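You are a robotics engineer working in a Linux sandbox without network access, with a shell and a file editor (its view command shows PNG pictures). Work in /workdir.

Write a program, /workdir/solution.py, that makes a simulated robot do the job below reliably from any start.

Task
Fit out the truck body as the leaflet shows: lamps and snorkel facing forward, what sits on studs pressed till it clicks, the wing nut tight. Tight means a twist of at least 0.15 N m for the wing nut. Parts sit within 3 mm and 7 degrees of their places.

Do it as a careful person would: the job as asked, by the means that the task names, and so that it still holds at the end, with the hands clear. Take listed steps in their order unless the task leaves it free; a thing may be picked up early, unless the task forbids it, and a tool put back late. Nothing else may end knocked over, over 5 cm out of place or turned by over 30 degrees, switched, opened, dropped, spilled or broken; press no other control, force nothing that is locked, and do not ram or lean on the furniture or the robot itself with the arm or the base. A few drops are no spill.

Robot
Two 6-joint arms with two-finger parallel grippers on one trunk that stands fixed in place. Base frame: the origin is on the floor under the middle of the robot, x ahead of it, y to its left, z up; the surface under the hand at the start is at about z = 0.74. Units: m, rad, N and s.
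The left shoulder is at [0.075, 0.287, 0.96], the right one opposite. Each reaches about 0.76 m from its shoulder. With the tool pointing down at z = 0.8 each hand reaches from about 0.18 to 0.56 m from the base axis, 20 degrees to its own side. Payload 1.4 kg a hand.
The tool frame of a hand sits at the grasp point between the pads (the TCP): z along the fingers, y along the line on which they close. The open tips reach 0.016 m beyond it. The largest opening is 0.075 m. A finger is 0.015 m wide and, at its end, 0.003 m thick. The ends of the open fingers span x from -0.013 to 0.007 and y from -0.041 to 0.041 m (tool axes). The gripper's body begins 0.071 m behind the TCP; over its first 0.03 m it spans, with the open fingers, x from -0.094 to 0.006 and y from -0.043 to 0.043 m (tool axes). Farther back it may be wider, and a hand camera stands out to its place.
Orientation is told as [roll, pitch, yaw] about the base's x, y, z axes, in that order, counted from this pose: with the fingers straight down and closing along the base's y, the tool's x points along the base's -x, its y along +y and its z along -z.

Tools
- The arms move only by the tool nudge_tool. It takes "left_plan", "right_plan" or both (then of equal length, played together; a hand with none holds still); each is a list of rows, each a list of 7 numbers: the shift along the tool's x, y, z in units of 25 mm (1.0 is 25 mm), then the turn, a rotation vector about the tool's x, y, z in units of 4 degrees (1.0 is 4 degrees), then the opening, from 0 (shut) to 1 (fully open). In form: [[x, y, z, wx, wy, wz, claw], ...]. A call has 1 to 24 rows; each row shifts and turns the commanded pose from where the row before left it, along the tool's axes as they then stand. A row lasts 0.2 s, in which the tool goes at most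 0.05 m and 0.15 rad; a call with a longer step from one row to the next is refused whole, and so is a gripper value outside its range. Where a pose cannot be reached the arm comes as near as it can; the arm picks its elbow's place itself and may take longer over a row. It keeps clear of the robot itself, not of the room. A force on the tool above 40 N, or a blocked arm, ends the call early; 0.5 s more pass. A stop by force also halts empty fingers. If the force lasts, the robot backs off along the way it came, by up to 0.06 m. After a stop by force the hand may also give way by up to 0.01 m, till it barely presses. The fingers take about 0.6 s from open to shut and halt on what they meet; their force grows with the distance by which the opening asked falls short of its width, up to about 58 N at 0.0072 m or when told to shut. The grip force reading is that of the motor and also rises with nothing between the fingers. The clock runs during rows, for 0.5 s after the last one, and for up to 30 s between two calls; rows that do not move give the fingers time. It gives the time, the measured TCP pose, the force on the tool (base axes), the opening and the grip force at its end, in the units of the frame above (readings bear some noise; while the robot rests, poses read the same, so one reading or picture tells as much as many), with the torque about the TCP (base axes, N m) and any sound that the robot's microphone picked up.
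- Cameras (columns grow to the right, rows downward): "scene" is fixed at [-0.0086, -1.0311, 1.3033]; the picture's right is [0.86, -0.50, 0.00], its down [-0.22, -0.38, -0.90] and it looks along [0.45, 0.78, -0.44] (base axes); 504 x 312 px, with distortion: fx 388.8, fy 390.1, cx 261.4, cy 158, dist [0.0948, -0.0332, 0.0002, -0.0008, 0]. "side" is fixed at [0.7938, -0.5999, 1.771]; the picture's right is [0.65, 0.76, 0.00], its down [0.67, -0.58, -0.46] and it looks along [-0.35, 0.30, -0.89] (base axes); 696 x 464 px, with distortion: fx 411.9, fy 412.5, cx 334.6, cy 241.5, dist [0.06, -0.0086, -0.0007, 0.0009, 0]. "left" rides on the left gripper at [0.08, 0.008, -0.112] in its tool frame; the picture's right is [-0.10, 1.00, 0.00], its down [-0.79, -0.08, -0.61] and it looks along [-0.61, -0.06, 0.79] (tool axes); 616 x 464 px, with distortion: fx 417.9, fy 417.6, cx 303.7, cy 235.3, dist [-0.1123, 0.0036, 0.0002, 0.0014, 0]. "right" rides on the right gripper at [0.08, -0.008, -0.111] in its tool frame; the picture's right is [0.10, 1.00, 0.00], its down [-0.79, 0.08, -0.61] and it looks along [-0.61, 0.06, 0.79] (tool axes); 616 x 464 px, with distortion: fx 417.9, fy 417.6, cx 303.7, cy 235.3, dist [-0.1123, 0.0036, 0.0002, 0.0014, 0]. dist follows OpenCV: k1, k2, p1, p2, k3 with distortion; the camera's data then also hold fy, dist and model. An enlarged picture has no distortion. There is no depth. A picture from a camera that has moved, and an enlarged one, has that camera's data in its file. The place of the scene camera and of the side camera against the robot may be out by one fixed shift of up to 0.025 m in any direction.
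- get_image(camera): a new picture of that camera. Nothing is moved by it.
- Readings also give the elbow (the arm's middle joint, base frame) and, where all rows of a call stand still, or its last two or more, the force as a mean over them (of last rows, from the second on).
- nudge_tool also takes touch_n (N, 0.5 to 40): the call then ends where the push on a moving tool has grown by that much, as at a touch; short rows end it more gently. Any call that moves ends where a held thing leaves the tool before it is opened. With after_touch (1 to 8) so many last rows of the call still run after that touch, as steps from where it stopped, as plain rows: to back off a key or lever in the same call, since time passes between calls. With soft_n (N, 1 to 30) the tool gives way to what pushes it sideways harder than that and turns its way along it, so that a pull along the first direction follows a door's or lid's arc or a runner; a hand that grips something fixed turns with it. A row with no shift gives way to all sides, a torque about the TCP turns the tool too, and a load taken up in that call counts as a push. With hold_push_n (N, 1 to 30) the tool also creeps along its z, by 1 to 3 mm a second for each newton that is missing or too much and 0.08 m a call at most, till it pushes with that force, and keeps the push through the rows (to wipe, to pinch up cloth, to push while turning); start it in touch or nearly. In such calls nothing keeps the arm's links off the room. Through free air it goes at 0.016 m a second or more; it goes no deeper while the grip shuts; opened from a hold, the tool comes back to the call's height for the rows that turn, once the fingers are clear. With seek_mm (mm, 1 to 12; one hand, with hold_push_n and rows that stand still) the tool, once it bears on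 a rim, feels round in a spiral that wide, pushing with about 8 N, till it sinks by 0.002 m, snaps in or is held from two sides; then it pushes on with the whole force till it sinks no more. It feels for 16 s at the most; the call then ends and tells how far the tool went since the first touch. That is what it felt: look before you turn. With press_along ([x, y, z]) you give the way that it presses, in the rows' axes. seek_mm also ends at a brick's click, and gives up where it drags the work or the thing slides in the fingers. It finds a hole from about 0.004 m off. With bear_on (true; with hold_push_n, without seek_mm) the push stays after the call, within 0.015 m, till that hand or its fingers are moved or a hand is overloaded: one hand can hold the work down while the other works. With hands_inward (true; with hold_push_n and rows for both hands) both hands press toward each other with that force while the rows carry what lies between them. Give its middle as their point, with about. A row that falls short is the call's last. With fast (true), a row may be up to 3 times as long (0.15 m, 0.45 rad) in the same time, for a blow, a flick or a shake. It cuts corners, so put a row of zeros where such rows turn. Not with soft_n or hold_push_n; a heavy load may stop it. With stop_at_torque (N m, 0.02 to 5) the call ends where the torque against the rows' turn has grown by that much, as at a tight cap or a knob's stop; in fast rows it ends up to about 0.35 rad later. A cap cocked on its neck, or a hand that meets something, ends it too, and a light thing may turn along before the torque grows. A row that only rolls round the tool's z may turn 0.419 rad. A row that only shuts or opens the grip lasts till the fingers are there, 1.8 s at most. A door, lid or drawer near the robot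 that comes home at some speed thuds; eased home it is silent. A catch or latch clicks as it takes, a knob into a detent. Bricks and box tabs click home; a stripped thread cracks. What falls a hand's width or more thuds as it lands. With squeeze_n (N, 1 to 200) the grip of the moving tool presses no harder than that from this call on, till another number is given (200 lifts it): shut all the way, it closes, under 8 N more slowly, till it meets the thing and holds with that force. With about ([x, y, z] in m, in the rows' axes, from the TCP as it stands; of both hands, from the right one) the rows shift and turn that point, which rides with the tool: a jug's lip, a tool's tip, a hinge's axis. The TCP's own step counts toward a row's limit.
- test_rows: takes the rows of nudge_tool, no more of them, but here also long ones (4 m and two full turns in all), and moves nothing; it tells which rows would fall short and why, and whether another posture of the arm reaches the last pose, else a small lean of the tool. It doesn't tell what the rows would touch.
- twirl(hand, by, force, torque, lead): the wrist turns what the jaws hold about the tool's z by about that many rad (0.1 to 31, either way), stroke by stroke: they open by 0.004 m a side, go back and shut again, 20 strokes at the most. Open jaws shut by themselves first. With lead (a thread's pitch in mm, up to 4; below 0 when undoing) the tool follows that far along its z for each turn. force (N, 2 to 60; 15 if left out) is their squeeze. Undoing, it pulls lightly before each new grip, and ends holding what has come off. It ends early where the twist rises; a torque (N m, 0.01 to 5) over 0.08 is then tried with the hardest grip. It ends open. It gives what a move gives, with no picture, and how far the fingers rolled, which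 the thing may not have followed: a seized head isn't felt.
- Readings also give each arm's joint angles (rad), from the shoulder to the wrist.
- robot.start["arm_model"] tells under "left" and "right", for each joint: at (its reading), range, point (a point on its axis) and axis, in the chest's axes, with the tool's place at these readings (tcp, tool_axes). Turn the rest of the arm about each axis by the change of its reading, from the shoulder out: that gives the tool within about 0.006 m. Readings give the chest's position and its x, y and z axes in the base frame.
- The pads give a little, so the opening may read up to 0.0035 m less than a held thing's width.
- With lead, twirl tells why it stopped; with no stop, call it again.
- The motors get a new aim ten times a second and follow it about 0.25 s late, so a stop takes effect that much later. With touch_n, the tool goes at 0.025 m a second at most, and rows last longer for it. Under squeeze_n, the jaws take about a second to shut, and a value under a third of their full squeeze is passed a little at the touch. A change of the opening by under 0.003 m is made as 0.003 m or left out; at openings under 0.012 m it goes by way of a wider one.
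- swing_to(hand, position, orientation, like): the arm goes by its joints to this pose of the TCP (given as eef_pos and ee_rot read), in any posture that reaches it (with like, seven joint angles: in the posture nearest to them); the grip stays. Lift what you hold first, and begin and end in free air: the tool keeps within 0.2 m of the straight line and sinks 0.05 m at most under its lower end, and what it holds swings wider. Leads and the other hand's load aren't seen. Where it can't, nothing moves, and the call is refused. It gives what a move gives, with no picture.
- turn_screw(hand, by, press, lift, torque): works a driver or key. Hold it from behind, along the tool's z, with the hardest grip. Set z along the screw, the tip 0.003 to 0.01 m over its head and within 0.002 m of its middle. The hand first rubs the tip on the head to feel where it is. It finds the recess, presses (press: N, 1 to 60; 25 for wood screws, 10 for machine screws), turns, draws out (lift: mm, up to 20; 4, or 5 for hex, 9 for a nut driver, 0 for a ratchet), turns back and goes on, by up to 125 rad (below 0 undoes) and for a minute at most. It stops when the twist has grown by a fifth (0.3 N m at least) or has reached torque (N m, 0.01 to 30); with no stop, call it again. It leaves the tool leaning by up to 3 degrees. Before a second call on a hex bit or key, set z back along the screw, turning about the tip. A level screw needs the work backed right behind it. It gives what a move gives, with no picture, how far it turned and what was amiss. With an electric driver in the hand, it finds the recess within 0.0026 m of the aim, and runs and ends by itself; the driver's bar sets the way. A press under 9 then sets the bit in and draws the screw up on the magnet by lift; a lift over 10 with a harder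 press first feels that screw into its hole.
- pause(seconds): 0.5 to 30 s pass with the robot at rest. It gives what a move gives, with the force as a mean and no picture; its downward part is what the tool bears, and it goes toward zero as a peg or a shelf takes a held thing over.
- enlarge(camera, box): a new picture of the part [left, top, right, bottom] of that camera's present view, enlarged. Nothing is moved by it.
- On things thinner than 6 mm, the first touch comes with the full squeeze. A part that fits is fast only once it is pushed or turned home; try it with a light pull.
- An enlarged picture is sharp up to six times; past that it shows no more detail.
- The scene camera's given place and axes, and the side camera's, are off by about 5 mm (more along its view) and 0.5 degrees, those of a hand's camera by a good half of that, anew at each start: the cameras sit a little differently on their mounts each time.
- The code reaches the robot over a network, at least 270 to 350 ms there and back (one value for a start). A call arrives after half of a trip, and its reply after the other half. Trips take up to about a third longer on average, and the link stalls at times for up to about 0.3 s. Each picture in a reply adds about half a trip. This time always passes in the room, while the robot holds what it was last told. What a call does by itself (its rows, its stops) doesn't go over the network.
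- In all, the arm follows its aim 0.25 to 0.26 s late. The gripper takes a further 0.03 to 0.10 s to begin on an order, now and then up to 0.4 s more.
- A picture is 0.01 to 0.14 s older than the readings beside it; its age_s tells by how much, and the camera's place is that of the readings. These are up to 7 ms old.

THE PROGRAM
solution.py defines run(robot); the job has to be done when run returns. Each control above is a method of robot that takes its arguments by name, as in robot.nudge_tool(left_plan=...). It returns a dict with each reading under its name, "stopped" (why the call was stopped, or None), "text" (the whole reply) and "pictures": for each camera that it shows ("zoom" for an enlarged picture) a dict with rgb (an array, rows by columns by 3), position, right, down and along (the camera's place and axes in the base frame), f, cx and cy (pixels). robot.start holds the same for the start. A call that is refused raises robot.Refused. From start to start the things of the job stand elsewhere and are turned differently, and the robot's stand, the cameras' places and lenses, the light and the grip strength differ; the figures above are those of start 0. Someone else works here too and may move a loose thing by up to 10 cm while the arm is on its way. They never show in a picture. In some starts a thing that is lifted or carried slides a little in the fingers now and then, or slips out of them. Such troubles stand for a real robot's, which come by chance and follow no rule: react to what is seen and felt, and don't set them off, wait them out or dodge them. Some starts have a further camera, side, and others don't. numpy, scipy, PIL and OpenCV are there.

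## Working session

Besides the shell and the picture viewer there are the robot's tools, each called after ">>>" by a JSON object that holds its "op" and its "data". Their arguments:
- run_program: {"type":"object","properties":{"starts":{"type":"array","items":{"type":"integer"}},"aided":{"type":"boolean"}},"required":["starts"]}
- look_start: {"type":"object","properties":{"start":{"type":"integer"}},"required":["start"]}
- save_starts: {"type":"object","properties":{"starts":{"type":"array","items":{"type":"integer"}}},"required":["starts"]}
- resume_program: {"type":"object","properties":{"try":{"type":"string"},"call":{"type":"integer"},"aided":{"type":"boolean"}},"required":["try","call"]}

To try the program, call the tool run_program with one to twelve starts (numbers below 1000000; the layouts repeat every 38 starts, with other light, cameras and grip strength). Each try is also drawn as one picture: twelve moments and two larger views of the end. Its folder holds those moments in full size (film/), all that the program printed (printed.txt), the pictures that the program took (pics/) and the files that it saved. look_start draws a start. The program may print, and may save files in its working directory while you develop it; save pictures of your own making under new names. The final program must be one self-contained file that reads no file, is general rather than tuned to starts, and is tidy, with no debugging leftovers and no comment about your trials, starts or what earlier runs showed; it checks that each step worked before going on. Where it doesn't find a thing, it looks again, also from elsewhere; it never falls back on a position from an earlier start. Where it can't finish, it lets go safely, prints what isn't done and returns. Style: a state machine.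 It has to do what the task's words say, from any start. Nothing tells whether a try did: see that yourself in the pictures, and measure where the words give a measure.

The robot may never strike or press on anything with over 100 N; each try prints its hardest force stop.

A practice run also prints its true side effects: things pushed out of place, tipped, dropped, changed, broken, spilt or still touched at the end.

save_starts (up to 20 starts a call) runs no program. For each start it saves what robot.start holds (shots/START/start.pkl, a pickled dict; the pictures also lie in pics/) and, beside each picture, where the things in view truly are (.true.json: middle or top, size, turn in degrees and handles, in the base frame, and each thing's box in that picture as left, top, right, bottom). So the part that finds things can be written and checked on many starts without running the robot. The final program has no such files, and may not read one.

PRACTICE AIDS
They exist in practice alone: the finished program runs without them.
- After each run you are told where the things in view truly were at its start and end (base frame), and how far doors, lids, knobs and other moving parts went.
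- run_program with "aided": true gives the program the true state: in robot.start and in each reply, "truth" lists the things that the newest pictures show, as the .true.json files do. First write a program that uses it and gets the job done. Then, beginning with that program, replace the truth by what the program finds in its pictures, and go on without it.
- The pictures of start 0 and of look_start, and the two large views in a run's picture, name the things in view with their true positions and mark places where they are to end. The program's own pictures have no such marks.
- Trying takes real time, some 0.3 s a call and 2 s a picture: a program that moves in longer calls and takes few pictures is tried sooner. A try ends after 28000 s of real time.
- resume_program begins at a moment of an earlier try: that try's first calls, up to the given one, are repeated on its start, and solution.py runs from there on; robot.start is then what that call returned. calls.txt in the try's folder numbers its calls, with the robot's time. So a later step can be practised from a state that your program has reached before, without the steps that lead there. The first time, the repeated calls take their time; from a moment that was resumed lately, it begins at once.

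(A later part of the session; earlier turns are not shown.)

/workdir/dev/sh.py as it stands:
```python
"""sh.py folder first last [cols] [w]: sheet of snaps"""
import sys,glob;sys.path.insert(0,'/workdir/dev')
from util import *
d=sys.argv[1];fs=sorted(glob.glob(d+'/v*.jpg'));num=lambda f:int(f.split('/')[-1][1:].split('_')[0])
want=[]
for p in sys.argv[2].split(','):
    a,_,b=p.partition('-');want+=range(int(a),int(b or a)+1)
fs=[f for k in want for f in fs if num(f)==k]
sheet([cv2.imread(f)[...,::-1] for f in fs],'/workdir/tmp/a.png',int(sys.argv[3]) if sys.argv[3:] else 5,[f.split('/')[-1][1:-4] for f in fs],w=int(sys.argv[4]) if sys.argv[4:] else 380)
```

```bash
cd /workdir; cat dev/g.sh; ls runs/054_start15 | head -80 | tr '\n' ' '; dev/g.sh 054_start15 'TROUBLE|BERTH|ENTERED|LEFT|FIT|PUT|keep' 200 | cut -c1-200 | head -120
```

```text
#!/bin/bash
# g.sh run [pattern]: the main events of a run
grep -nE "${2:-TROUBLE|PLAN|TAKE|FIT|ENTERED|LEFT|POKE|PUT|!!|keep|press|Error}" /workdir/runs/$1*/log.txt | sed 's/^.*log.txt://; s/; the commanded.*//' | cut -c1-${3:-175}
c001_identify.z c002_identify.z c003_identify.z c004_identify.z c005_identify.z c006_identify.z c007_identify.z c008_identify.z c009_identify.z c010_identify.z c011_identify.z c012_identify.z c013_identify.z c014_identify.z c015_identify.z c016_identify.z c017_identify.z c018_identify.z c019_identify.z c020_identify.z c021_identify.z c022_identify.z c023_identify.z c024_identify.z c025_identify.z c026_identify.z c027_identify.z c028_identify.z c029_identify.z c030_identify.z c031_identify.z c032_identify.z c033_identify.z c034_identify.z c035_identify.z c036_identify.z c037_identify.z c038_identify.z c039_identify.z c040_identify.z c041_identify.z c042_identify.z c043_identify.z c044_identify.z c045_identify.z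 c046_identify.z c047_identify.z c048_identify.z c049_identify.z c050_identify.z c051_identify.z c052_identify.z c053_identify.z c054_identify.z c055_identify.z c056_identify.z c057_identify.z c058_identify.z c059_identify.z c060_identify.z c061_identify.z c062_identify.z c063_identify.z c064_identify.z c065_identify.z c066_identify.z c067_identify.z c068_identify.z c069_identify.z c070_identify.z c071_identify.z c072_identify.z c073_identify.z c074_identify.z c075_identify.z c076_identify.z c077_identify.z c078_identify.z c079_identify.z c080_identify.z 420: 404.1 == keep 109 0  wall 716 cpu 230 span [-0.20 -0.68 0.42 0.60]
421: 404.1 BERTH [0.53 -0.03] [0.48 0.24] ['tyre', 'extinguisher']
452: 439.6 PUT tyre [0.28 0.33 0.74] lean 0.70
474: 463.3 == keep 136 0  wall 780 cpu 245 span [-0.20 -0.68 0.42 0.60]
502: 493.4 PUT extinguisher [0.26 0.49 0.74] lean 1.19
512: 519.5 == keep 163 0  wall 811 cpu 249 span [-0.20 -0.68 0.42 0.60]
628: 613.6 == keep 218 0  wall 920 cpu 273 span [-0.20 -0.68 0.42 0.60]
629: 613.6 BERTH [0.48 0.25] [0.48 0.25] []
656: 658.0 PUT rack [0.48 -0.11 0.74] lean 37.88
671: 682.5 == keep 245 0  wall 972 cpu 287 span [-0.20 -0.68 0.42 0.60]
708: 736.4 FIT rack left lean 22.32 q [-0.13 0.24 1.75 1.00 1.95 1.32]
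750: 774.9 ENTERED rack 0
755: 780.4 LEFT rack True False [-2.40 -1.97 7.46 0.00 -0.08 0.33] TRUE [4.9, -1.2, 0.2] c [0.488, 0.234, 0.912] yaw 95.0 tilt 0 z [0.896, 0.928]
783: 806.4 LEFT rack True False [-2.42 -2.68 7.21 0.30 -0.10 0.24] TRUE [4.2, -1.4, 0.3] c [0.488, 0.234, 0.912] yaw 95.0 tilt 0 z [0.896, 0.928]
805: 836.7 LEFT rack True False [-3.62 -2.49 6.58 0.21 0.06 0.22] TRUE [4.5, -0.5, 0.7] c [0.488, 0.234, 0.912] yaw 95.0 tilt 0 z [0.896, 0.928]
806: 836.7 TROUBLE check the rack does not sit in its place
950: 932.8 == keep 349 0  wall 1130 cpu 325 span [-0.20 -0.69 0.43 0.60]
951: 932.8 BERTH [0.48 0.25] [0.48 0.25] []
983: 970.5 FIT rack left lean 0.43 q [-0.08 0.24 1.76 1.07 1.56 -1.75]
1013: 992.0 ENTERED rack 0
1018: 997.3 LEFT rack True False [-0.19 0.30 1.59 0.08 -0.31 -0.05] TRUE [4.7, 0.2, 0.5] c [0.485, 0.238, 0.907] yaw 95.0 tilt 0 z [0.891, 0.923]
1036:1022.3 LEFT rack True True [-0.20 0.66 0.57 -0.01 -0.16 0.01] TRUE [6.1, -0.8, 0.5] c [0.486, 0.237, 0.906] yaw 95.0 tilt 0 z [0.89, 0.922]
1037:1022.3 == keep 393 1  wall 1188 cpu 336 span [-0.20 -0.69 0.43 0.60]
1063:1064.5 PUT lamp [0.36 0.54 0.75] lean 9.54
1073:1094.1 == keep 421 1  wall 1228 cpu 343 span [-0.20 -0.69 0.43 0.60]
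1098:1126.2 FIT lamp left lean 43.57 q [0.43 0.53 1.68 1.17 2.27 -1.16]
1129:1157.5 ENTERED lamp 0
1133:1162.9 LEFT lamp True True [0.13 -0.04 0.84 0.78 -0.62 -0.31] TRUE [5.4, -0.6, 0.0] c [0.424, 0.291, 0.916] yaw 95.0 tilt 0 z [0.901, 0.93]
1134:1162.9 == keep 454 2  wall 1279 cpu 353 span [-0.20 -0.69 0.43 0.60]
1156:1191.6 PUT lamp [0.41 -0.16 0.75] lean 1.28
1168:1214.3 == keep 476 2  wall 1314 cpu 359 span [-0.20 -0.69 0.43 0.60]
1192:1257.2 FIT lamp left lean 46.17 q [0.40 0.66 1.48 1.23 2.32 -1.17]
1227:1287.6 ENTERED lamp 0
1231:1293.0 LEFT lamp True True [-0.40 0.07 0.03 0.90 -0.78 -0.40] TRUE [4.4, 0.8, 0.7] c [0.461, 0.295, 0.916] yaw 95.0 tilt 0 z [0.901, 0.93]
1232:1293.0 == keep 510 3  wall 1370 cpu 369 span [-0.20 -0.69 0.43 0.60]
1257:1321.3 PUT lamp [0.47 -0.46 0.75] lean 9.55
1267:1344.2 == keep 534 3  wall 1404 cpu 375 span [-0.20 -0.69 0.43 0.60]
1289:1379.4 PUT lamp [0.30 0.15 0.74] lean 53.62
1306:1407.8 == keep 561 3  wall 1447 cpu 382 span [-0.20 -0.69 0.43 0.60]
1334:1452.9 FIT lamp left lean 8.00 q [0.16 0.65 1.18 1.29 1.70 -1.48]
1378:1494.1 ENTERED lamp 0
1382:1499.7 LEFT lamp True True [-1.05 1.25 1.65 0.45 0.80 -0.63] TRUE [5.8, 0.6, -1.1] c [0.499, 0.298, 0.916] yaw 94.0 tilt 0 z [0.901, 0.93]
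1383:1499.7 == keep 600 4  wall 1500 cpu 389 span [-0.20 -0.69 0.43 0.60]
1406:1528.5 PUT lamp [0.48 -0.09 0.75] lean 29.37
1416:1551.2 == keep 623 4  wall 1536 cpu 396 span [-0.20 -0.69 0.43 0.60]
1440:1593.9 FIT lamp left lean 49.22 q [0.36 0.81 1.23 1.08 2.42 -1.16]
1472:1628.2 ENTERED lamp 0
1476:1633.6 LEFT lamp True True [0.12 0.04 -0.90 0.43 -0.59 -0.36] TRUE [4.9, 0.3, 1.4] c [0.537, 0.302, 0.916] yaw 95.0 tilt 0 z [0.901, 0.93]
1477:1633.6 == keep 660 5  wall 1592 cpu 405 span [-0.20 -0.69 0.43 0.60]
1507:1670.5 FIT board left lean 0.51 q [-0.10 0.36 1.61 1.10 1.56 -1.76]
1535:1700.6 ENTERED board 0
1540:1705.9 LEFT board True True [0.01 -0.11 0.50 0.46 0.20 -0.14] TRUE [5.1, 0.4, -0.2] c [0.44, 0.223, 0.905] yaw 95.0 tilt 0 z [0.901, 0.909]
1541:1705.9 == keep 693 6  wall 1640 cpu 411 span [-0.20 -0.69 0.43 0.60]
1568:1737.5 FIT board left lean 1.24 q [-0.06 0.75 1.01 1.31 1.55 -1.73]
1611:1775.5 ENTERED board 0
1616:1780.2 LEFT board True True [0.07 0.23 0.66 0.43 0.14 0.17] TRUE [5.7, -0.2, -0.4] c [0.534, 0.231, 0.905] yaw 95.0 tilt 0 z [0.901, 0.909]
1617:1780.2 == keep 727 7  wall 1691 cpu 419 span [-0.20 -0.69 0.43 0.60]
1635:1796.5 TROUBLE fetch the case is not where it was
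1756:1896.6 == keep 767 7  wall 1778 cpu 446 span [-0.20 -0.69 0.43 0.60]
1757:1896.6 BERTH [0.48 0.25] [0.48 0.25] []
1780:1932.8 FIT case left lean 22.65 q [0.08 0.54 1.45 1.09 1.96 -1.59]
1822:1962.7 ENTERED case 0
1826:1969.9 LEFT case True False [0.24 0.73 2.67 0.13 0.07 -0.28] TRUE [4.6, 0.2, -1.8] c [0.487, 0.227, 0.916] yaw -85.0 tilt 0 z [0.902, 0.93]
1849:1999.5 LEFT case True True [-0.04 -0.30 0.69 -0.04 -0.62 -0.49] TRUE [5.7, -0.1, -0.8] c [0.487, 0.227, 0.915] yaw -85.0 tilt 0 z [0.901, 0.929]
1850:1999.5 == keep 814 8  wall 1848 cpu 458 span [-0.20 -0.69 0.43 0.60]
1872:2024.4 PUT snorkel [0.28 -0.28 0.75] lean 17.06
1882:2046.0 == keep 837 8  wall 1878 cpu 462 span [-0.20 -0.69 0.43 0.60]
1904:2085.7 PUT snorkel [0.36 0.63 0.74] lean 44.16
1916:2122.0 == keep 866 8  wall 1918 cpu 468 span [-0.20 -0.69 0.43 0.60]
1937:2156.9 PUT snorkel [0.33 0.60 0.74] lean 23.79
1947:2183.8 == keep 893 8  wall 1946 cpu 471 span [-0.20 -0.69 0.43 0.60]
1966:2212.7 FIT snorkel left lean 7.28 q [0.15 0.92 0.94 1.20 1.44 -1.51]
1997:2241.3 ENTERED snorkel 0
2005:2246.8 LEFT snorkel False True [0.32 0.12 1.62 0.83 0.50 -0.04] TRUE [25.0, -0.7, 0.7] c [0.576, 0.349, 0.864] yaw 90.0 tilt 0 z [0.828, 0.899]
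2006:2246.8 == keep 925 9  wall 1983 cpu 476 span [-0.20 -0.69 0.43 0.60]
2029:2278.9 PUT winch [0.34 -0.12 0.74] lean 42.62
2043:2303.1 == keep 951 9  wall 2012 cpu 481 span [-0.20 -0.69 0.43 0.60]
2064:2343.4 FIT winch left lean 15.48 q [0.41 0.71 1.54 0.76 1.30 -1.25]
2090:2378.2 TROUBLE fit the left arm does not get where it should
2091:2381.7 PUT winch [0.25 0.56 0.74] lean 2.54
2212:2495.9 == keep 1026 9  wall 2128 cpu 507 span [-0.20 -0.69 0.43 0.60]
2213:2495.9 BERTH [0.48 0.25] [0.48 0.25] []
2234:2523.7 FIT winch left lean 15.23 q [0.60 0.96 1.19 1.07 1.79 -1.07]
2239:2529.1 TROUBLE fit the truck is not where it was
2240:2529.1 PUT winch [0.36 0.55 0.74] lean 2.95
2364:2652.2 == keep 1087 9  wall 2241 cpu 535 span [-0.20 -0.69 0.43 0.60]
2365:2652.2 BERTH [0.49 0.25] [0.49 0.25] []
2384:2678.8 FIT winch left lean 0.46 q [0.50 0.93 1.16 0.98 1.56 -1.10]
2398:2702.5 ENTERED winch 0
2402:2707.9 LEFT winch True True [-0.91 -0.53 1.26 -1.55 0.39 -0.83] TRUE [5.8, 0.3, 0.2] c [0.495, 0.478, 0.79] yaw 91.0 tilt 0 z [0.776, 0.803]
2403:2707.9 == keep 1113 10  wall 2281 cpu 540 span [-0.20 -0.69 0.43 0.60]
2428:2738.1 PUT bull bar [0.29 -0.08 0.74] lean 45.53
2443:2769.5 == keep 1141 10  wall 2321 cpu 546 span [-0.20 -0.69 0.43 0.60]
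2469:2813.0 FIT bull bar left lean 8.15 q [0.39 0.83 1.10 1.02 1.61 0.36]
2521:2860.7 ENTERED bull bar 0
2530:2867.6 LEFT bull bar False False [0.48 -1.21 2.76 -0.42 0.62 -0.10] TRUE [17.8, 58.7, -68.3] c [0.508, 0.538, 0.748] yaw -92.0 tilt 96 z [0.733, 0.763]
2531:2867.6 TROUBLE check the bull bar is not where it was
2649:2960.3 == keep 1216 10  wall 2456 cpu 576 span [-0.20 -0.69 0.43 0.60]
2650:2960.3 BERTH [0.49 0.25] [0.49 0.25] []
2680:2994.1 PUT bull bar [0.36 -0.15 0.75] lean 14.54
2698:3031.6 == keep 1247 10  wall 2504 cpu 584 span [-0.20 -0.69 0.43 0.60]
2726:3075.5 PUT bull bar [0.33 -0.46 0.75] lean 4.21
2737:3097.2 == keep 1275 10  wall 2538 cpu 589 span [-0.20 -0.69 0.43 0.60]
2766:3129.8 PUT bull bar [0.27 -0.09 0.74] lean 51.75
2779:3158.8 == keep 1303 10  wall 2571 cpu 595 span [-0.20 -0.69 0.43 0.60]
2812:3203.9 FIT bull bar left lean 7.57 q [0.39 0.85 1.07 1.04 1.62 0.36]
3059:3414.4 TROUBLE fit the left arm does not get where it should
3060:3418.0 PUT bull bar [0.27 0.09 0.74] lean 10.70
3205:3551.3 == keep 1497 10  wall 2830 cpu 642 span [-0.20 -0.69 0.43 0.60]
3206:3551.3 BERTH [0.49 0.25] [0.49 0.25] []
3235:3581.5 FIT bull bar left lean 19.44 q [0.26 0.87 1.10 1.02 1.23 0.24]
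3267:3618.8 ENTERED bull bar 0
3272:3624.1 LEFT bull bar True True [-0.15 -0.16 -1.87 -0.50 -0.25 -0.30] TRUE [4.8, -0.2, 2.1] c [0.494, 0.478, 0.814] yaw 91.0 tilt 0 z [0.776, 0.852]
3273:3624.1 == keep 1529 11  wall 2871 cpu 649 span [-0.20 -0.69 0.43 0.60]
3296:3654.6 PUT water can [0.24 0.57 0.74] lean 21.53
3310:3685.6 == keep 1555 11  wall 2905 cpu 654 span [-0.20 -0.69 0.43 0.60]
3331:3710.7 FIT water can left lean 23.06 q [-0.48 0.92 1.00 0.80 1.37 -0.49]
3367:3755.3 ENTERED water can 0
3371:3760.7 LEFT water can True False [0.47 1.47 0.55 0.80 -0.19 0.01] TRUE [5.9, -0.5, 0.0] c [0.552, 0.066, 0.827] yaw 90.0 tilt 0 z [0.804, 0.85]
3372:3760.7 == keep 1593 12  wall 2947 cpu 660 span [-0.20 -0.69 0.43 0.60]
```

```bash
cd /workdir; sed -n 2469,2531p runs/054_start15/log.txt | cut -c1-190
```

```text
2813.0 FIT bull bar left lean 8.15 q [0.39 0.83 1.10 1.02 1.61 0.36]
2831.1    grid left 0.92 1857.54 3.20
2831.1    see left truck  0.68 256.53 24.55 [-0.53 0.67 1.59 0.13 0.45 -0.56]
2831.1    see left leaflet  0.11 35.96 0.08 [-0.04 -0.03 0.03 -0.00 -0.00 -0.00]
2831.1    see left bull bar wide 0.62 139.87 3.12 [-2.19 0.68 -0.83 1.37 2.29 -0.70]
2831.1    see left snorkel  0.81 207.78 1.20 [-0.00 0.31 0.18 -0.16 -0.14 -0.10]
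2831.1    see left winch  0.65 124.46 0.55 [-0.20 0.40 0.55 0.09 -0.02 0.41]
2831.1    -> v423_2831_left.jpg
2831.1    grid left 0.91 1713.65 1.93
2831.1    see left bull bar  0.66 168.64 2.40 [1.08 -1.00 -0.96 -0.24 -0.96 -0.19]
2831.1    -> v424_2831_left.jpg
2831.1   hover 17.31 [-3.90 1.74 45.15 1.43 2.01 -0.59] [0.58 0.77 0.58 0.44 0.44 0.26]
2836.8    grid left 0.92 1478.94 1.44
2836.8    see left truck  0.55 232.81 5.42 [-0.31 0.04 0.61 -0.06 -0.06 -0.08]
2836.8    see left bull bar  0.58 163.30 5.90 [-0.02 -1.53 -1.15 -0.58 -0.23 -0.20]
2836.8    see left snorkel  0.72 209.94 1.43 [-0.79 -0.78 -0.77 0.00 -0.23 0.12]
2836.8    see left winch  0.51 189.77 1.52 [-0.07 0.60 1.43 0.08 -0.24 0.55]
2836.8    -> v425_2836_left.jpg
2836.8   hover 1.88 [1.10 -1.36 6.02 -0.18 0.34 0.08] [0.45 0.68 0.55 0.38 0.34 0.22]
2839.6     trim 1.88 [0 -7 1 5 2 0] [2 -7 6 1 6 2]
2841.2     trim 0.74 [-3 -4 0 0 -8 -2] [-1 -0 -2 0 -2 -1]
2841.2   settled 2 0.56
2841.2    grid left 0.92 1634.05 4.68
2841.2    see left truck  0.59 233.66 2.32 [0.22 0.33 0.37 0.07 -0.08 -0.04]
2841.2    see left bull bar  0.59 191.95 9.27 [0.58 -2.10 -1.12 -0.90 -0.36 -0.26]
2841.2    see left snorkel  0.75 208.18 0.89 [-0.33 -0.70 -0.61 0.10 -0.20 0.10]
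2841.2    see left winch  0.51 172.83 2.00 [0.27 0.26 0.38 0.06 0.28 0.28]
2841.2    -> v426_2841_left.jpg
2841.2   hover 1.78 [-0.64 -1.97 7.57 -0.84 0.41 -0.07] [0.38 0.54 0.50 0.30 0.27 0.20]
2844.0     trim 1.78 [0 -0 -5 7 -6 -2] [0 -0 2 7 -5 0]
2845.7     trim 1.72 [0 1 -9 3 0 0] [-2 0 0 0 0 -0]
2847.4     trim 1.83 [0 1 -9 2 -2 -2] [1 -0 -2 2 -1 -1]
2849.1     trim 1.88 [0 2 -9 2 0 0] [-1 2 -6 2 0 -0]
2850.7     trim 1.21 [0 2 -7 2 -2 0] [-0 4 -11 5 -1 -0]
2850.7   settled 5 0.44
2850.7    grid left 0.92 1529.61 1.73
2850.7    see left truck  0.59 236.35 8.14 [-0.29 0.24 0.57 -0.23 0.22 -0.24]
2850.7    see left bull bar  0.60 166.64 2.89 [0.06 -1.10 -1.05 -0.32 -0.11 0.09]
2850.7    see left snorkel  0.73 210.45 1.47 [-0.69 -0.49 -0.24 -0.08 -0.01 0.03]
2850.7    see left winch  0.48 187.99 4.59 [-0.33 0.35 1.21 -0.14 -0.35 0.18]
2850.7    -> v427_2850_left.jpg
2850.7   hover 0.61 [0.88 -1.59 9.54 -0.58 0.12 0.13] [0.33 0.47 0.47 0.26 0.24 0.18]
2854.1   landed [0.19 0.65 2.23 0.20 0.47 0.15] F [-7.50 -2.70 1.40]
2856.2   press 24.00 F [-1.70 -0.30 24.10] clicks 0
2857.8   press 24.45 F [-3.17 -0.99 24.37] clicks 0
2860.7    grid left 0.92 1662.42 1.25
2860.7    see left truck  0.59 229.87 3.65 [-0.04 -0.12 0.28 -0.01 -0.16 0.07]
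2860.7    see left bull bar wide 0.60 173.48 3.55 [-0.40 -2.18 -1.91 -0.88 0.17 -0.32]
2860.7    see left snorkel  0.75 211.72 0.25 [-0.31 -0.44 -0.24 0.14 -0.17 0.00]
2860.7    see left winch  0.51 190.94 0.87 [0.14 0.58 1.20 -0.22 -0.42 0.14]
2860.7    -> v428_2860_left.jpg
2860.7   seated? 1.41 3.15 0.81
2860.7 ENTERED bull bar 0
2867.6    grid left 0.91 1270.35 1.17
2867.6    see left truck  0.64 294.63 1.80 [0.03 0.30 0.57 0.10 -0.07 -0.05]
2867.6    see left bull bar wide 0.22 187.73 6.02 [0.48 1.22 -1.90 0.44 1.39 2.49]
2867.6    -> v429_2867_left.jpg
2867.6    grid left 0.90 1270.93 0.47
2867.6    see left truck  0.63 295.88 1.03 [0.24 0.40 0.29 0.09 -0.09 -0.03]
2867.6    see left bull bar wide 0.29 257.55 16.18 [-4.91 -2.01 3.14 -1.69 15.68 3.12]
2867.6    -> v430_2867_left.jpg
2867.6 LEFT bull bar False False [0.48 -1.21 2.76 -0.42 0.62 -0.10] TRUE [17.8, 58.7, -68.3] c [0.508, 0.538, 0.748] yaw -92.0 tilt 96 z [0.733, 0.763]
2867.6 TROUBLE check the bull bar is not where it was
```

```bash
cd /workdir; sed -n 2064,2090p runs/054_start15/log.txt | cut -c1-190; echo; sed -n 3030,3060p runs/054_start15/log.txt | cut -c1-190
```

```text
2343.4 FIT winch left lean 15.48 q [0.41 0.71 1.54 0.76 1.30 -1.25]
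2359.6    grid left 0.91 1768.57 2.56
2359.6    see left winch  0.76 224.71 6.59 [1.28 0.15 0.26 0.15 -0.76 -0.11]
2359.6    -> v354_2359_left.jpg
2359.6    see left winch  0.73 207.52 1.53 [0.42 -0.10 -0.07 -0.41 -0.11 -0.43]
2359.6    -> v355_2359_left.jpg
2359.6   hover 22.16 [-3.85 4.08 53.14 0.49 0.49 -0.88] [0.61 0.39 0.62 0.50 0.67 0.51]
2364.8   adrift [0.90 78.86 36.44 -111 -5.96 -11.65]
2364.8    see left winch  0.69 227.34 4.41 [0.24 -0.32 -0.40 0.26 0.26 0.12]
2364.8    -> v356_2364_left.jpg
2364.8   hover 20.30 [-2.74 3.63 49.33 -0.03 0.36 -0.68] [0.73 0.58 0.75 0.44 0.59 0.45]
2368.9   adrift [-0.29 76.58 39.33 -113 -6.44 -12.12]
2368.9    see left winch  0.70 227.79 4.25 [0.03 -0.23 -0.35 0.25 0.29 0.32]
2368.9    -> v357_2368_left.jpg
2368.9   hover 20.11 [-2.45 3.52 49.35 -0.01 0.37 -0.61] [0.71 0.59 0.73 0.39 0.53 0.40]
2371.3   adrift [2.57 83.70 18.47 -90.69 -8.36 -16.35]
2371.3     trim 20.11 [0 95 0 -73 -10 -17] [-3 12 -18 18 -1 -0]
2373.0   adrift [0.50 81.78 20.50 -90.48 -11.83 -17.81]
2373.0     trim 20.12 [0 94 0 -71 -12 -18] [-1 12 -20 19 0 -0]
2374.7   adrift [0.51 79.55 21.30 -90.38 -12.68 -18.45]
2374.7     trim 20.27 [0 92 0 -70 -12 -18] [-1 13 -21 20 0 -0]
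2376.5   adrift [0.32 78.06 20.71 -88.48 -12.18 -18.97]
2376.5     trim 20.59 [0 91 0 -69 -13 -19] [-0 13 -21 19 -1 -0]
2378.2   adrift [-1.58 59.96 48.49 -112 -12.33 -19.59]
2378.2     trim 20.71 [0 89 -0 -68 -12 -20] [2 29 -49 44 -0 -0]
2378.2   settled 5 20.97
2378.2 TROUBLE fit the left arm does not get where it should

3390.5    see left winch  0.46 163.16 2.97 [-0.13 0.59 0.98 0.12 -0.17 0.75]
3390.5    -> v498_3390_left.jpg
3390.5   seated? 4.87 6.14 1.67
3395.2    grid left 0.93 1790.07 1.18
3395.2    see left truck  0.71 299.56 2.67 [-0.01 0.23 0.49 0.12 -0.09 0.04]
3395.2    see left bull bar wide 0.62 204.96 4.48 [1.25 -0.18 -0.58 0.26 -1.04 0.13]
3395.2    see left snorkel  0.74 211.77 0.59 [0.12 0.01 0.19 0.07 -0.06 -0.03]
3395.2    see left winch  0.59 132.10 1.21 [0.13 0.23 0.09 -0.09 0.23 0.01]
3395.2    -> v499_3395_left.jpg
3395.2   hover 6.77 [2.02 -4.35 8.86 -1.43 -0.46 -0.41] [0.36 0.61 0.68 0.35 0.30 0.32]
3398.2     trim 6.77 [0 0 1 19 0 -7] [0 1 -1 2 -0 -1]
3399.9     trim 6.22 [0 -3 6 14 0 -6] [-0 -4 5 -5 2 -1]
3401.5     trim 6.25 [0 -2 5 15 -2 -6] [-0 0 -0 -0 -2 -3]
3403.3     trim 6.27 [0 -2 5 15 0 -3] [-0 -8 16 -9 0 -0]
3405.0     trim 5.01 [0 -0 0 15 0 -3] [-1 0 -2 -0 0 -0]
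3405.0   settled 5 5.45
3405.0    grid left 0.93 1687.91 4.06
3405.0    see left truck  0.71 299.59 2.16 [-0.01 0.07 -0.29 0.05 -0.19 0.09]
3405.0    see left bull bar  0.61 204.15 3.23 [0.17 -0.27 -0.34 0.05 -0.47 0.10]
3405.0    see left snorkel  0.73 212.58 0.28 [-0.30 -0.19 -0.24 0.14 -0.09 -0.07]
3405.0    see left winch  0.60 133.43 0.55 [0.04 0.31 0.19 0.09 -0.05 -0.03]
3405.0    -> v500_3405_left.jpg
3405.0   hover 6.48 [1.71 -4.36 9.35 -1.69 -0.75 -0.08] [0.29 0.53 0.59 0.28 0.23 0.23]
3407.8     trim 6.48 [0 -0 3 17 0 -2] [0 -0 -0 1 1 0]
3409.4     trim 6.22 [0 -0 3 16 -2 -3] [1 -3 6 -3 -0 -1]
3411.1     trim 5.75 [0 1 1 17 0 0] [1 0 1 0 0 0]
3412.8     trim 5.53 [0 1 1 16 0 0] [1 1 -1 1 0 0]
3414.4     trim 5.62 [0 1 1 16 0 -2] [0 1 -1 -0 1 -0]
3414.4   settled 5 6.00
3414.4 TROUBLE fit the left arm does not get where it should
3418.0 PUT bull bar [0.27 0.09 0.74] lean 10.70
```

```bash
cd /workdir; rm -f tmp/a.png; python dev/sh.py runs/054_start15 424,427,428,429 2 700
```

```text
(no output)
```

View /workdir/tmp/a.png

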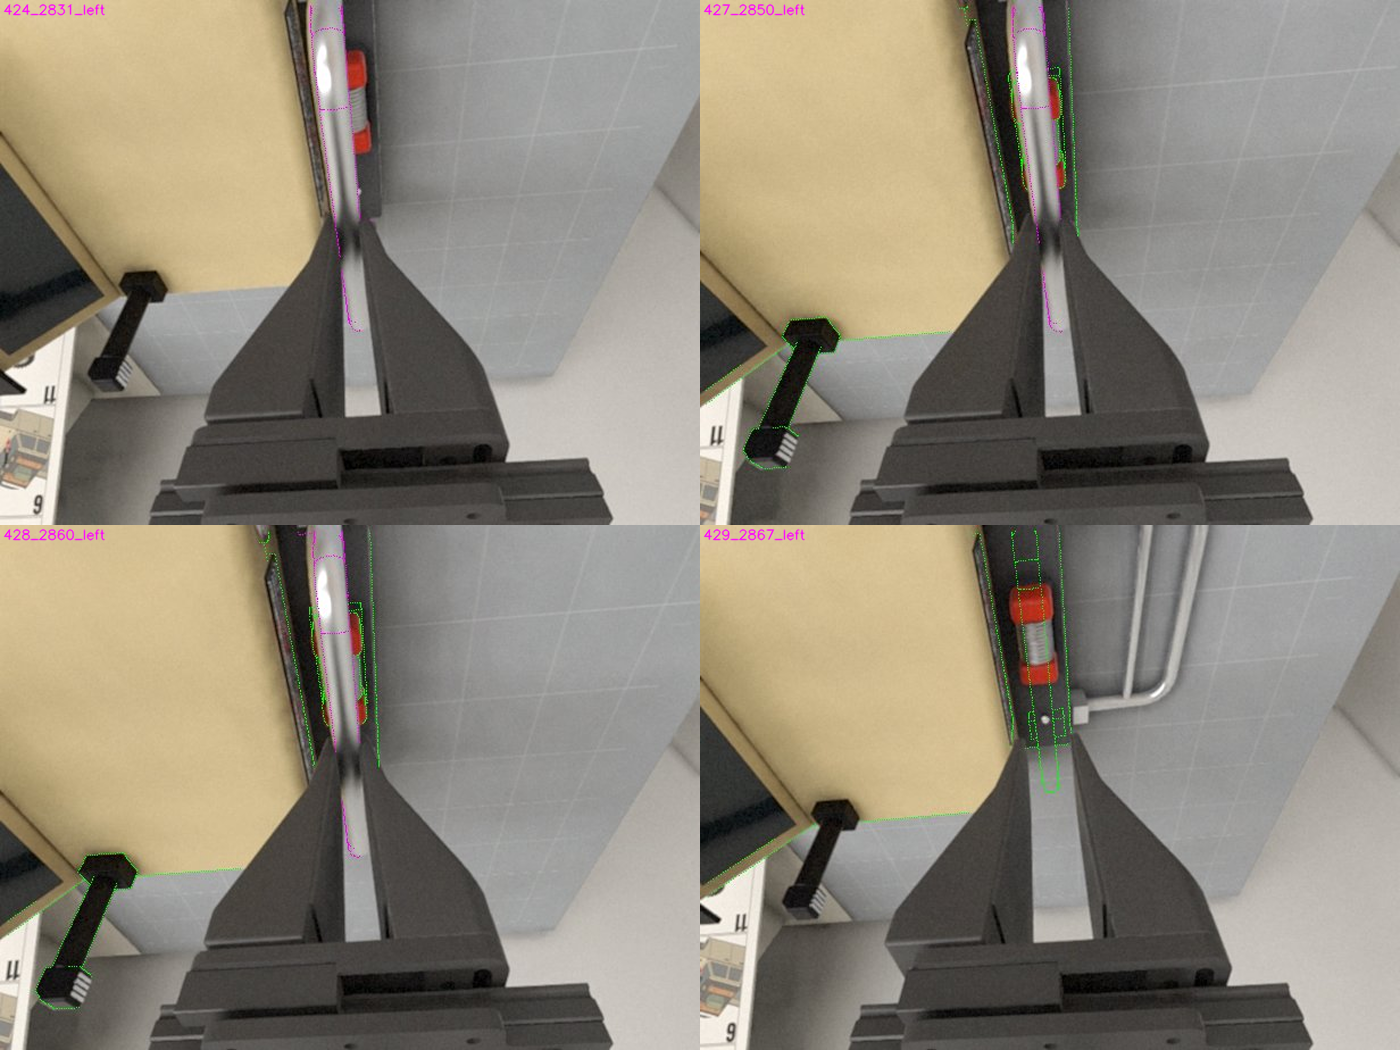

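```bash
cd /workdir; for r in runs/05[0-4]_start*; do echo "$r: $(grep -E 'TAKE bull|FIT bull|ENTERED bull|LEFT bull' $r/log.txt | cut -c1-105 | tr '\n' '|')"; done | tr '|' '\n' | grep -v '^$' | cut -c1-150
```

```text
runs/050_start0: 
runs/051_start0: 
runs/052_start0: 
runs/053_start0: 
runs/054_start15: 2707.9 TAKE bull bar right (0, 62, 27) [0 1 0] lean 49.74 q [-0.19 0.46 2.55 -0.58 2.13 0.65]
2769.5 TAKE bull bar left (0, 0, 72.1) [1 0 0] lean 7.52 q [-1.11 0.76 1.39 0.94 1.70 1.70]
2813.0 FIT bull bar left lean 8.15 q [0.39 0.83 1.10 1.02 1.61 0.36]
2860.7 ENTERED bull bar 0
2867.6 LEFT bull bar False False [0.48 -1.21 2.76 -0.42 0.62 -0.10] TRUE [17.8, 58.7, -68.3] c [0.508, 0.
2960.3 TAKE bull bar left (0, 0, 40.5) [0 0 1] lean 16.69 q [0.54 1.07 1.05 0.78 1.79 0.55]
3031.6 TAKE bull bar right (0, 0, 40.5) [0 0 1] lean 7.27 q [0.68 0.64 1.92 0.55 1.66 -0.03]
3097.2 TAKE bull bar right (0, -62, 48) [0 1 0] lean 43.88 q [-0.07 0.32 2.74 -0.52 2.08 0.72]
3158.8 TAKE bull bar left (0, 0, 72.1) [1 0 0] lean 7.59 q [-1.15 0.76 1.39 0.95 1.70 1.72]
3203.9 FIT bull bar left lean 7.57 q [0.39 0.85 1.07 1.04 1.62 0.36]
3551.3 TAKE bull bar left (0, 0, 72.1) [0.94 0 0.34] lean 19.44 q [-0.63 0.52 1.91 0.99 1.61 -1.68]
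3581.5 FIT bull bar left lean 19.44 q [0.26 0.87 1.10 1.02 1.23 0.24]
3618.8 ENTERED bull bar 0
3624.1 LEFT bull bar True True [-0.15 -0.16 -1.87 -0.50 -0.25 -0.30] TRUE [4.8, -0.2, 2.1] c [0.494, 0.47
runs/054_start22: 2975.1 TAKE bull bar right (0, -62, 48) [0 1 0] lean 43.57 q [-0.94 0.66 2.03 0.06 0.94 -0.84]
runs/054_start3: 1050.7 TAKE bull bar right (0, 0, 72.1) [1 0 0] lean 7.48 q [-0.19 0.90 1.14 0.95 1.58 -0.24]
1094.7 TAKE bull bar right (0, 0, 72.1) [1 0 0] lean 39.43 q [-0.27 0.49 2.00 -0.05 1.39 -0.23]
2775.1 TAKE bull bar right (0, -62, 27) [0 1 0] lean 43.63 q [-1.17 0.51 2.29 -0.28 1.09 -0.70]
2810.1 FIT bull bar right lean 50.87 q [-0.70 0.86 1.80 1.11 0.97 0.59]
2862.5 ENTERED bull bar 1
2869.9 LEFT bull bar True False [-1.44 -0.36 0.69 0.42 2.09 0.15] TRUE [5.3, 1.4, 1.0] c [0.391, -0.351, 
2902.5 LEFT bull bar True True [-0.42 0.24 0.25 -0.02 1.11 0.31] TRUE [4.4, 1.7, 0.4] c [0.391, -0.351, 0
runs/054_start30: 2068.6 TAKE bull bar right (0, 0, 40.5) [0 0 1] lean 5.35 q [-0.81 0.89 1.43 0.83 1.67 0.31]
2123.8 TAKE bull bar right (0, -62, 48) [0 1 0] lean 47.22 q [-0.75 0.56 2.36 -0.60 1.39 -0.17]
2189.8 TAKE bull bar right (0, 0, 72.1) [1 0 0] lean 15.15 q [-0.96 0.89 1.17 0.81 1.52 -0.33]
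2219.6 FIT bull bar right lean 15.34 q [-0.38 0.28 2.00 0.59 1.52 -0.29]
2322.5 ENTERED bull bar 2
2327.9 LEFT bull bar True True [0.25 0.64 -1.55 0.72 -0.51 0.45] TRUE [-1.2, -2.9, 2.3] c [0.378, -0.428,
runs/054_start4: 
runs/054_start8: 1561.2 TAKE bull bar right (0, 0, 40.5) [0 0 1] lean 5.69 q [-0.81 0.77 1.67 0.78 1.59 1.67]
1625.3 TAKE bull bar right (0, 62, 19) [0 1 0] lean 43.83 q [-0.16 0.41 2.61 -0.65 1.47 -0.14]
1659.0 FIT bull bar right lean 51.28 q [-0.04 0.76 2.00 0.48 0.70 1.43]
1690.7 ENTERED bull bar 0
1697.5 LEFT bull bar True False [1.31 -0.01 1.77 -0.26 -2.21 -0.17] TRUE [-4.8, -1.8, -0.5] c [0.461, -0.
1728.4 LEFT bull bar True True [1.54 -1.38 0.99 -1.66 -3.24 -0.28] TRUE [-5.3, -1.4, -0.7] c [0.461, -0.1
```

```bash
cd /workdir; grep -hE 'ENTERED' runs/054_start*/log.txt | awk '{$1=""; print}' | sort | uniq -c | sort -k3,4 | column -c 200
```

```text
bash: column: command not found
```

```bash
cd /workdir; grep -hE 'ENTERED' runs/054_start*/log.txt | awk '{$1="";$2=""; print}' | sort | uniq -c | tr '\n' ';'; echo; grep -n "def bull_bar" -A12 src/b_shapes.py; grep -n "TRUE\b" -B2 -A25 dev/*.py | grep -n "def truly" -A16 | head -30; ls dev
```

```text
      9   board 0;      3   bull bar 0;      1   bull bar 1;      1   bull bar 2;      4   case 0;      4   cooler 0;      4   extinguisher 0;      3   fuel can 0;      1   fuel can 2;     19   lamp 0;      3   nut 0;     11   rack 0;      3   snorkel 0;      1   snorkel 2;      3   tyre 0;      4   water can 0;      4   winch 0;
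143:def bull_bar():
144-    half, rung = 61.7, 40.5
145-    return [(corners, 'steel', 'outline') for corners in hoop(half, 72.1, 9, 16.3, 4.0, 1, (0, 0, 0))] + \
146-           [(rod((0, -half, rung), (0, half, rung), 2.3), 'steel', 'outline')] + \
147-           [(slab(22.0, 14.0, 0, 10.1) + (0, side * half, 0), 'steel', 'all') for side in SIDES]
148-
149-
150-def can(paint):
151-    body = np.vstack([slab(15.4, 33.3, 0, 37.1), slab(13.8, 26.2, 30, 40.9)])
152-    return [(body, paint, 'outline'), (disc(3.8, (41.5, 44.8), sides=16), 'black', 'outline'), (slab(2, 26, 40, 45), paint, 'none')]
153-
154-
155-def cooler():
7:dev/devlog.py-107-def truly(thing):
8-dev/devlog.py-108-    """The true middle less the believed one (mm), and what else the truth tells."""
9-dev/devlog.py-109-    t = _LOG.get('truth') or []
10-dev/devlog.py:110:    t = [e for e in (t['things'] if isinstance(t, dict) else t) if e['name'] == TRUE.get(thing.name, thing.name) and 'centre' in e]
11-dev/devlog.py:111:    if not t: return 'TRUE -'
12-dev/devlog.py-112-    e = min(t, key=lambda e: norm(thing.middle - e['centre']))
13-dev/devlog.py:113:    return f"TRUE {((e['centre'] - thing.middle) / MM).round(1).tolist()} c {e['centre']} yaw {e['yaw']} tilt {e['tilt']} z {e['foot_top_z']}"
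14-dev/devlog.py-114-
15-dev/devlog.py-115-
16-dev/devlog.py-116-def checkpoint(driver, tag, extra=None):
17-dev/devlog.py-117-    n = getattr(driver.robot, 'count', 0)
18-dev/devlog.py-118-    open(f'k{n:04d}_{tag.replace(" ", "")}.z', 'wb').write(freeze((driver.world, n, extra))); log('== checkpoint', n, tag)
19-dev/devlog.py-119-
20-dev/devlog.py-120-
21-dev/devlog.py-121-def begin(robot):
22-dev/devlog.py-122-    robot = Counted(robot); extra = None
23-dev/devlog.py-123-    if 'RESUME' in globals():
ba.py
chk.py
data.py
devlog.py
dry.py
e10.py
e11.py
e12.py
e13.py
e14.py
e20.py
e21.py
e5.py
e6.py
e7.py
e8.py
e9.py
ed.py
errfit.py
exp1.py
exp2.py
exp3.py
exp4.py
fixedcal.py
g.sh
h_close.py
h_drag.py
h_group.py
h_nut.py
h_self.py
h_self2.py
h_strip.py
init0.py
k0.py
lay.py
lib.py
mk_fingers.py
mk_layouts.py
near.py
prof.py
reach.py
run_ba.py
sh.py
show.py
survey.py
survey2.py
survey3.py
survey4.py
t1.py
t10.py
t11.py
t12.py
t13.py
t14.py
t15.py
t16.py
t17.py
t18.py
t19.py
t2.py
t20.py
t21.py
t22.py
t23.py
t3.py
t4.py
t5.py
t6.py
t7.py
t8.py
t9.py
top.py
tri.py
tt.py
util.py
```

```bash
cd /workdir; sed -n 3235,3272p runs/054_start15/log.txt | grep -E "bull bar|hover|landed|press|->" | cut -c1-150; rm -f tmp/a.png; a=$(sed -n 3235,3272p runs/054_start15/log.txt | grep -oE "v[0-9]{3}" | tr -d v | tr '\n' ',' | sed 's/,$//'); echo $a; python dev/sh.py runs/054_start15 $a 3 520
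```

```text
3581.5 FIT bull bar left lean 19.44 q [0.26 0.87 1.10 1.02 1.23 0.24]
3598.9    see left bull bar  0.66 169.69 11.63 [-1.28 1.63 0.44 1.01 1.32 0.81]
3598.9    -> v527_3598_left.jpg
3598.9    see left bull bar  0.62 222.44 1.84 [-0.29 -0.06 -0.81 0.16 0.47 -0.03]
3598.9    -> v528_3598_left.jpg
3598.9   hover 19.24 [-2.63 3.90 47.77 1.31 1.04 0.88] [0.28 0.36 0.47 0.25 0.23 0.23]
3604.2    see left bull bar  0.63 222.89 25.62 [1.87 0.18 -0.75 0.37 -1.08 -0.07]
3604.2    -> v529_3604_left.jpg
3604.2   hover 1.48 [0.81 0.91 5.26 0.86 -0.18 -0.14] [0.26 0.37 0.45 0.22 0.20 0.19]
3610.4    see left bull bar  0.62 200.37 11.70 [0.37 -0.38 -0.77 -0.13 -0.74 -0.24]
3610.4    -> v530_3610_left.jpg
3610.4   hover 0.49 [0.21 -0.83 9.29 0.23 -0.05 -0.12] [0.24 0.32 0.41 0.19 0.17 0.17]
3613.7   landed [-0.78 0.96 2.68 0.91 0.17 -0.14] F [1.50 0.10 3.60]
3615.8   press 22.78 F [-4.60 -0.80 20.20] clicks 1
3618.8 ENTERED bull bar 0
3624.1    see left bull bar wide 0.66 340.35 2.17 [1.15 -0.77 -0.96 -1.63 -0.52 -0.13]
3624.1    -> v531_3624_left.jpg
3624.1 LEFT bull bar True True [-0.15 -0.16 -1.87 -0.50 -0.25 -0.30] TRUE [4.8, -0.2, 2.1] c [0.494, 0.478, 0.814] yaw 91.0 tilt 0 z [0.776, 0.852]
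527,528,529,530,531
```

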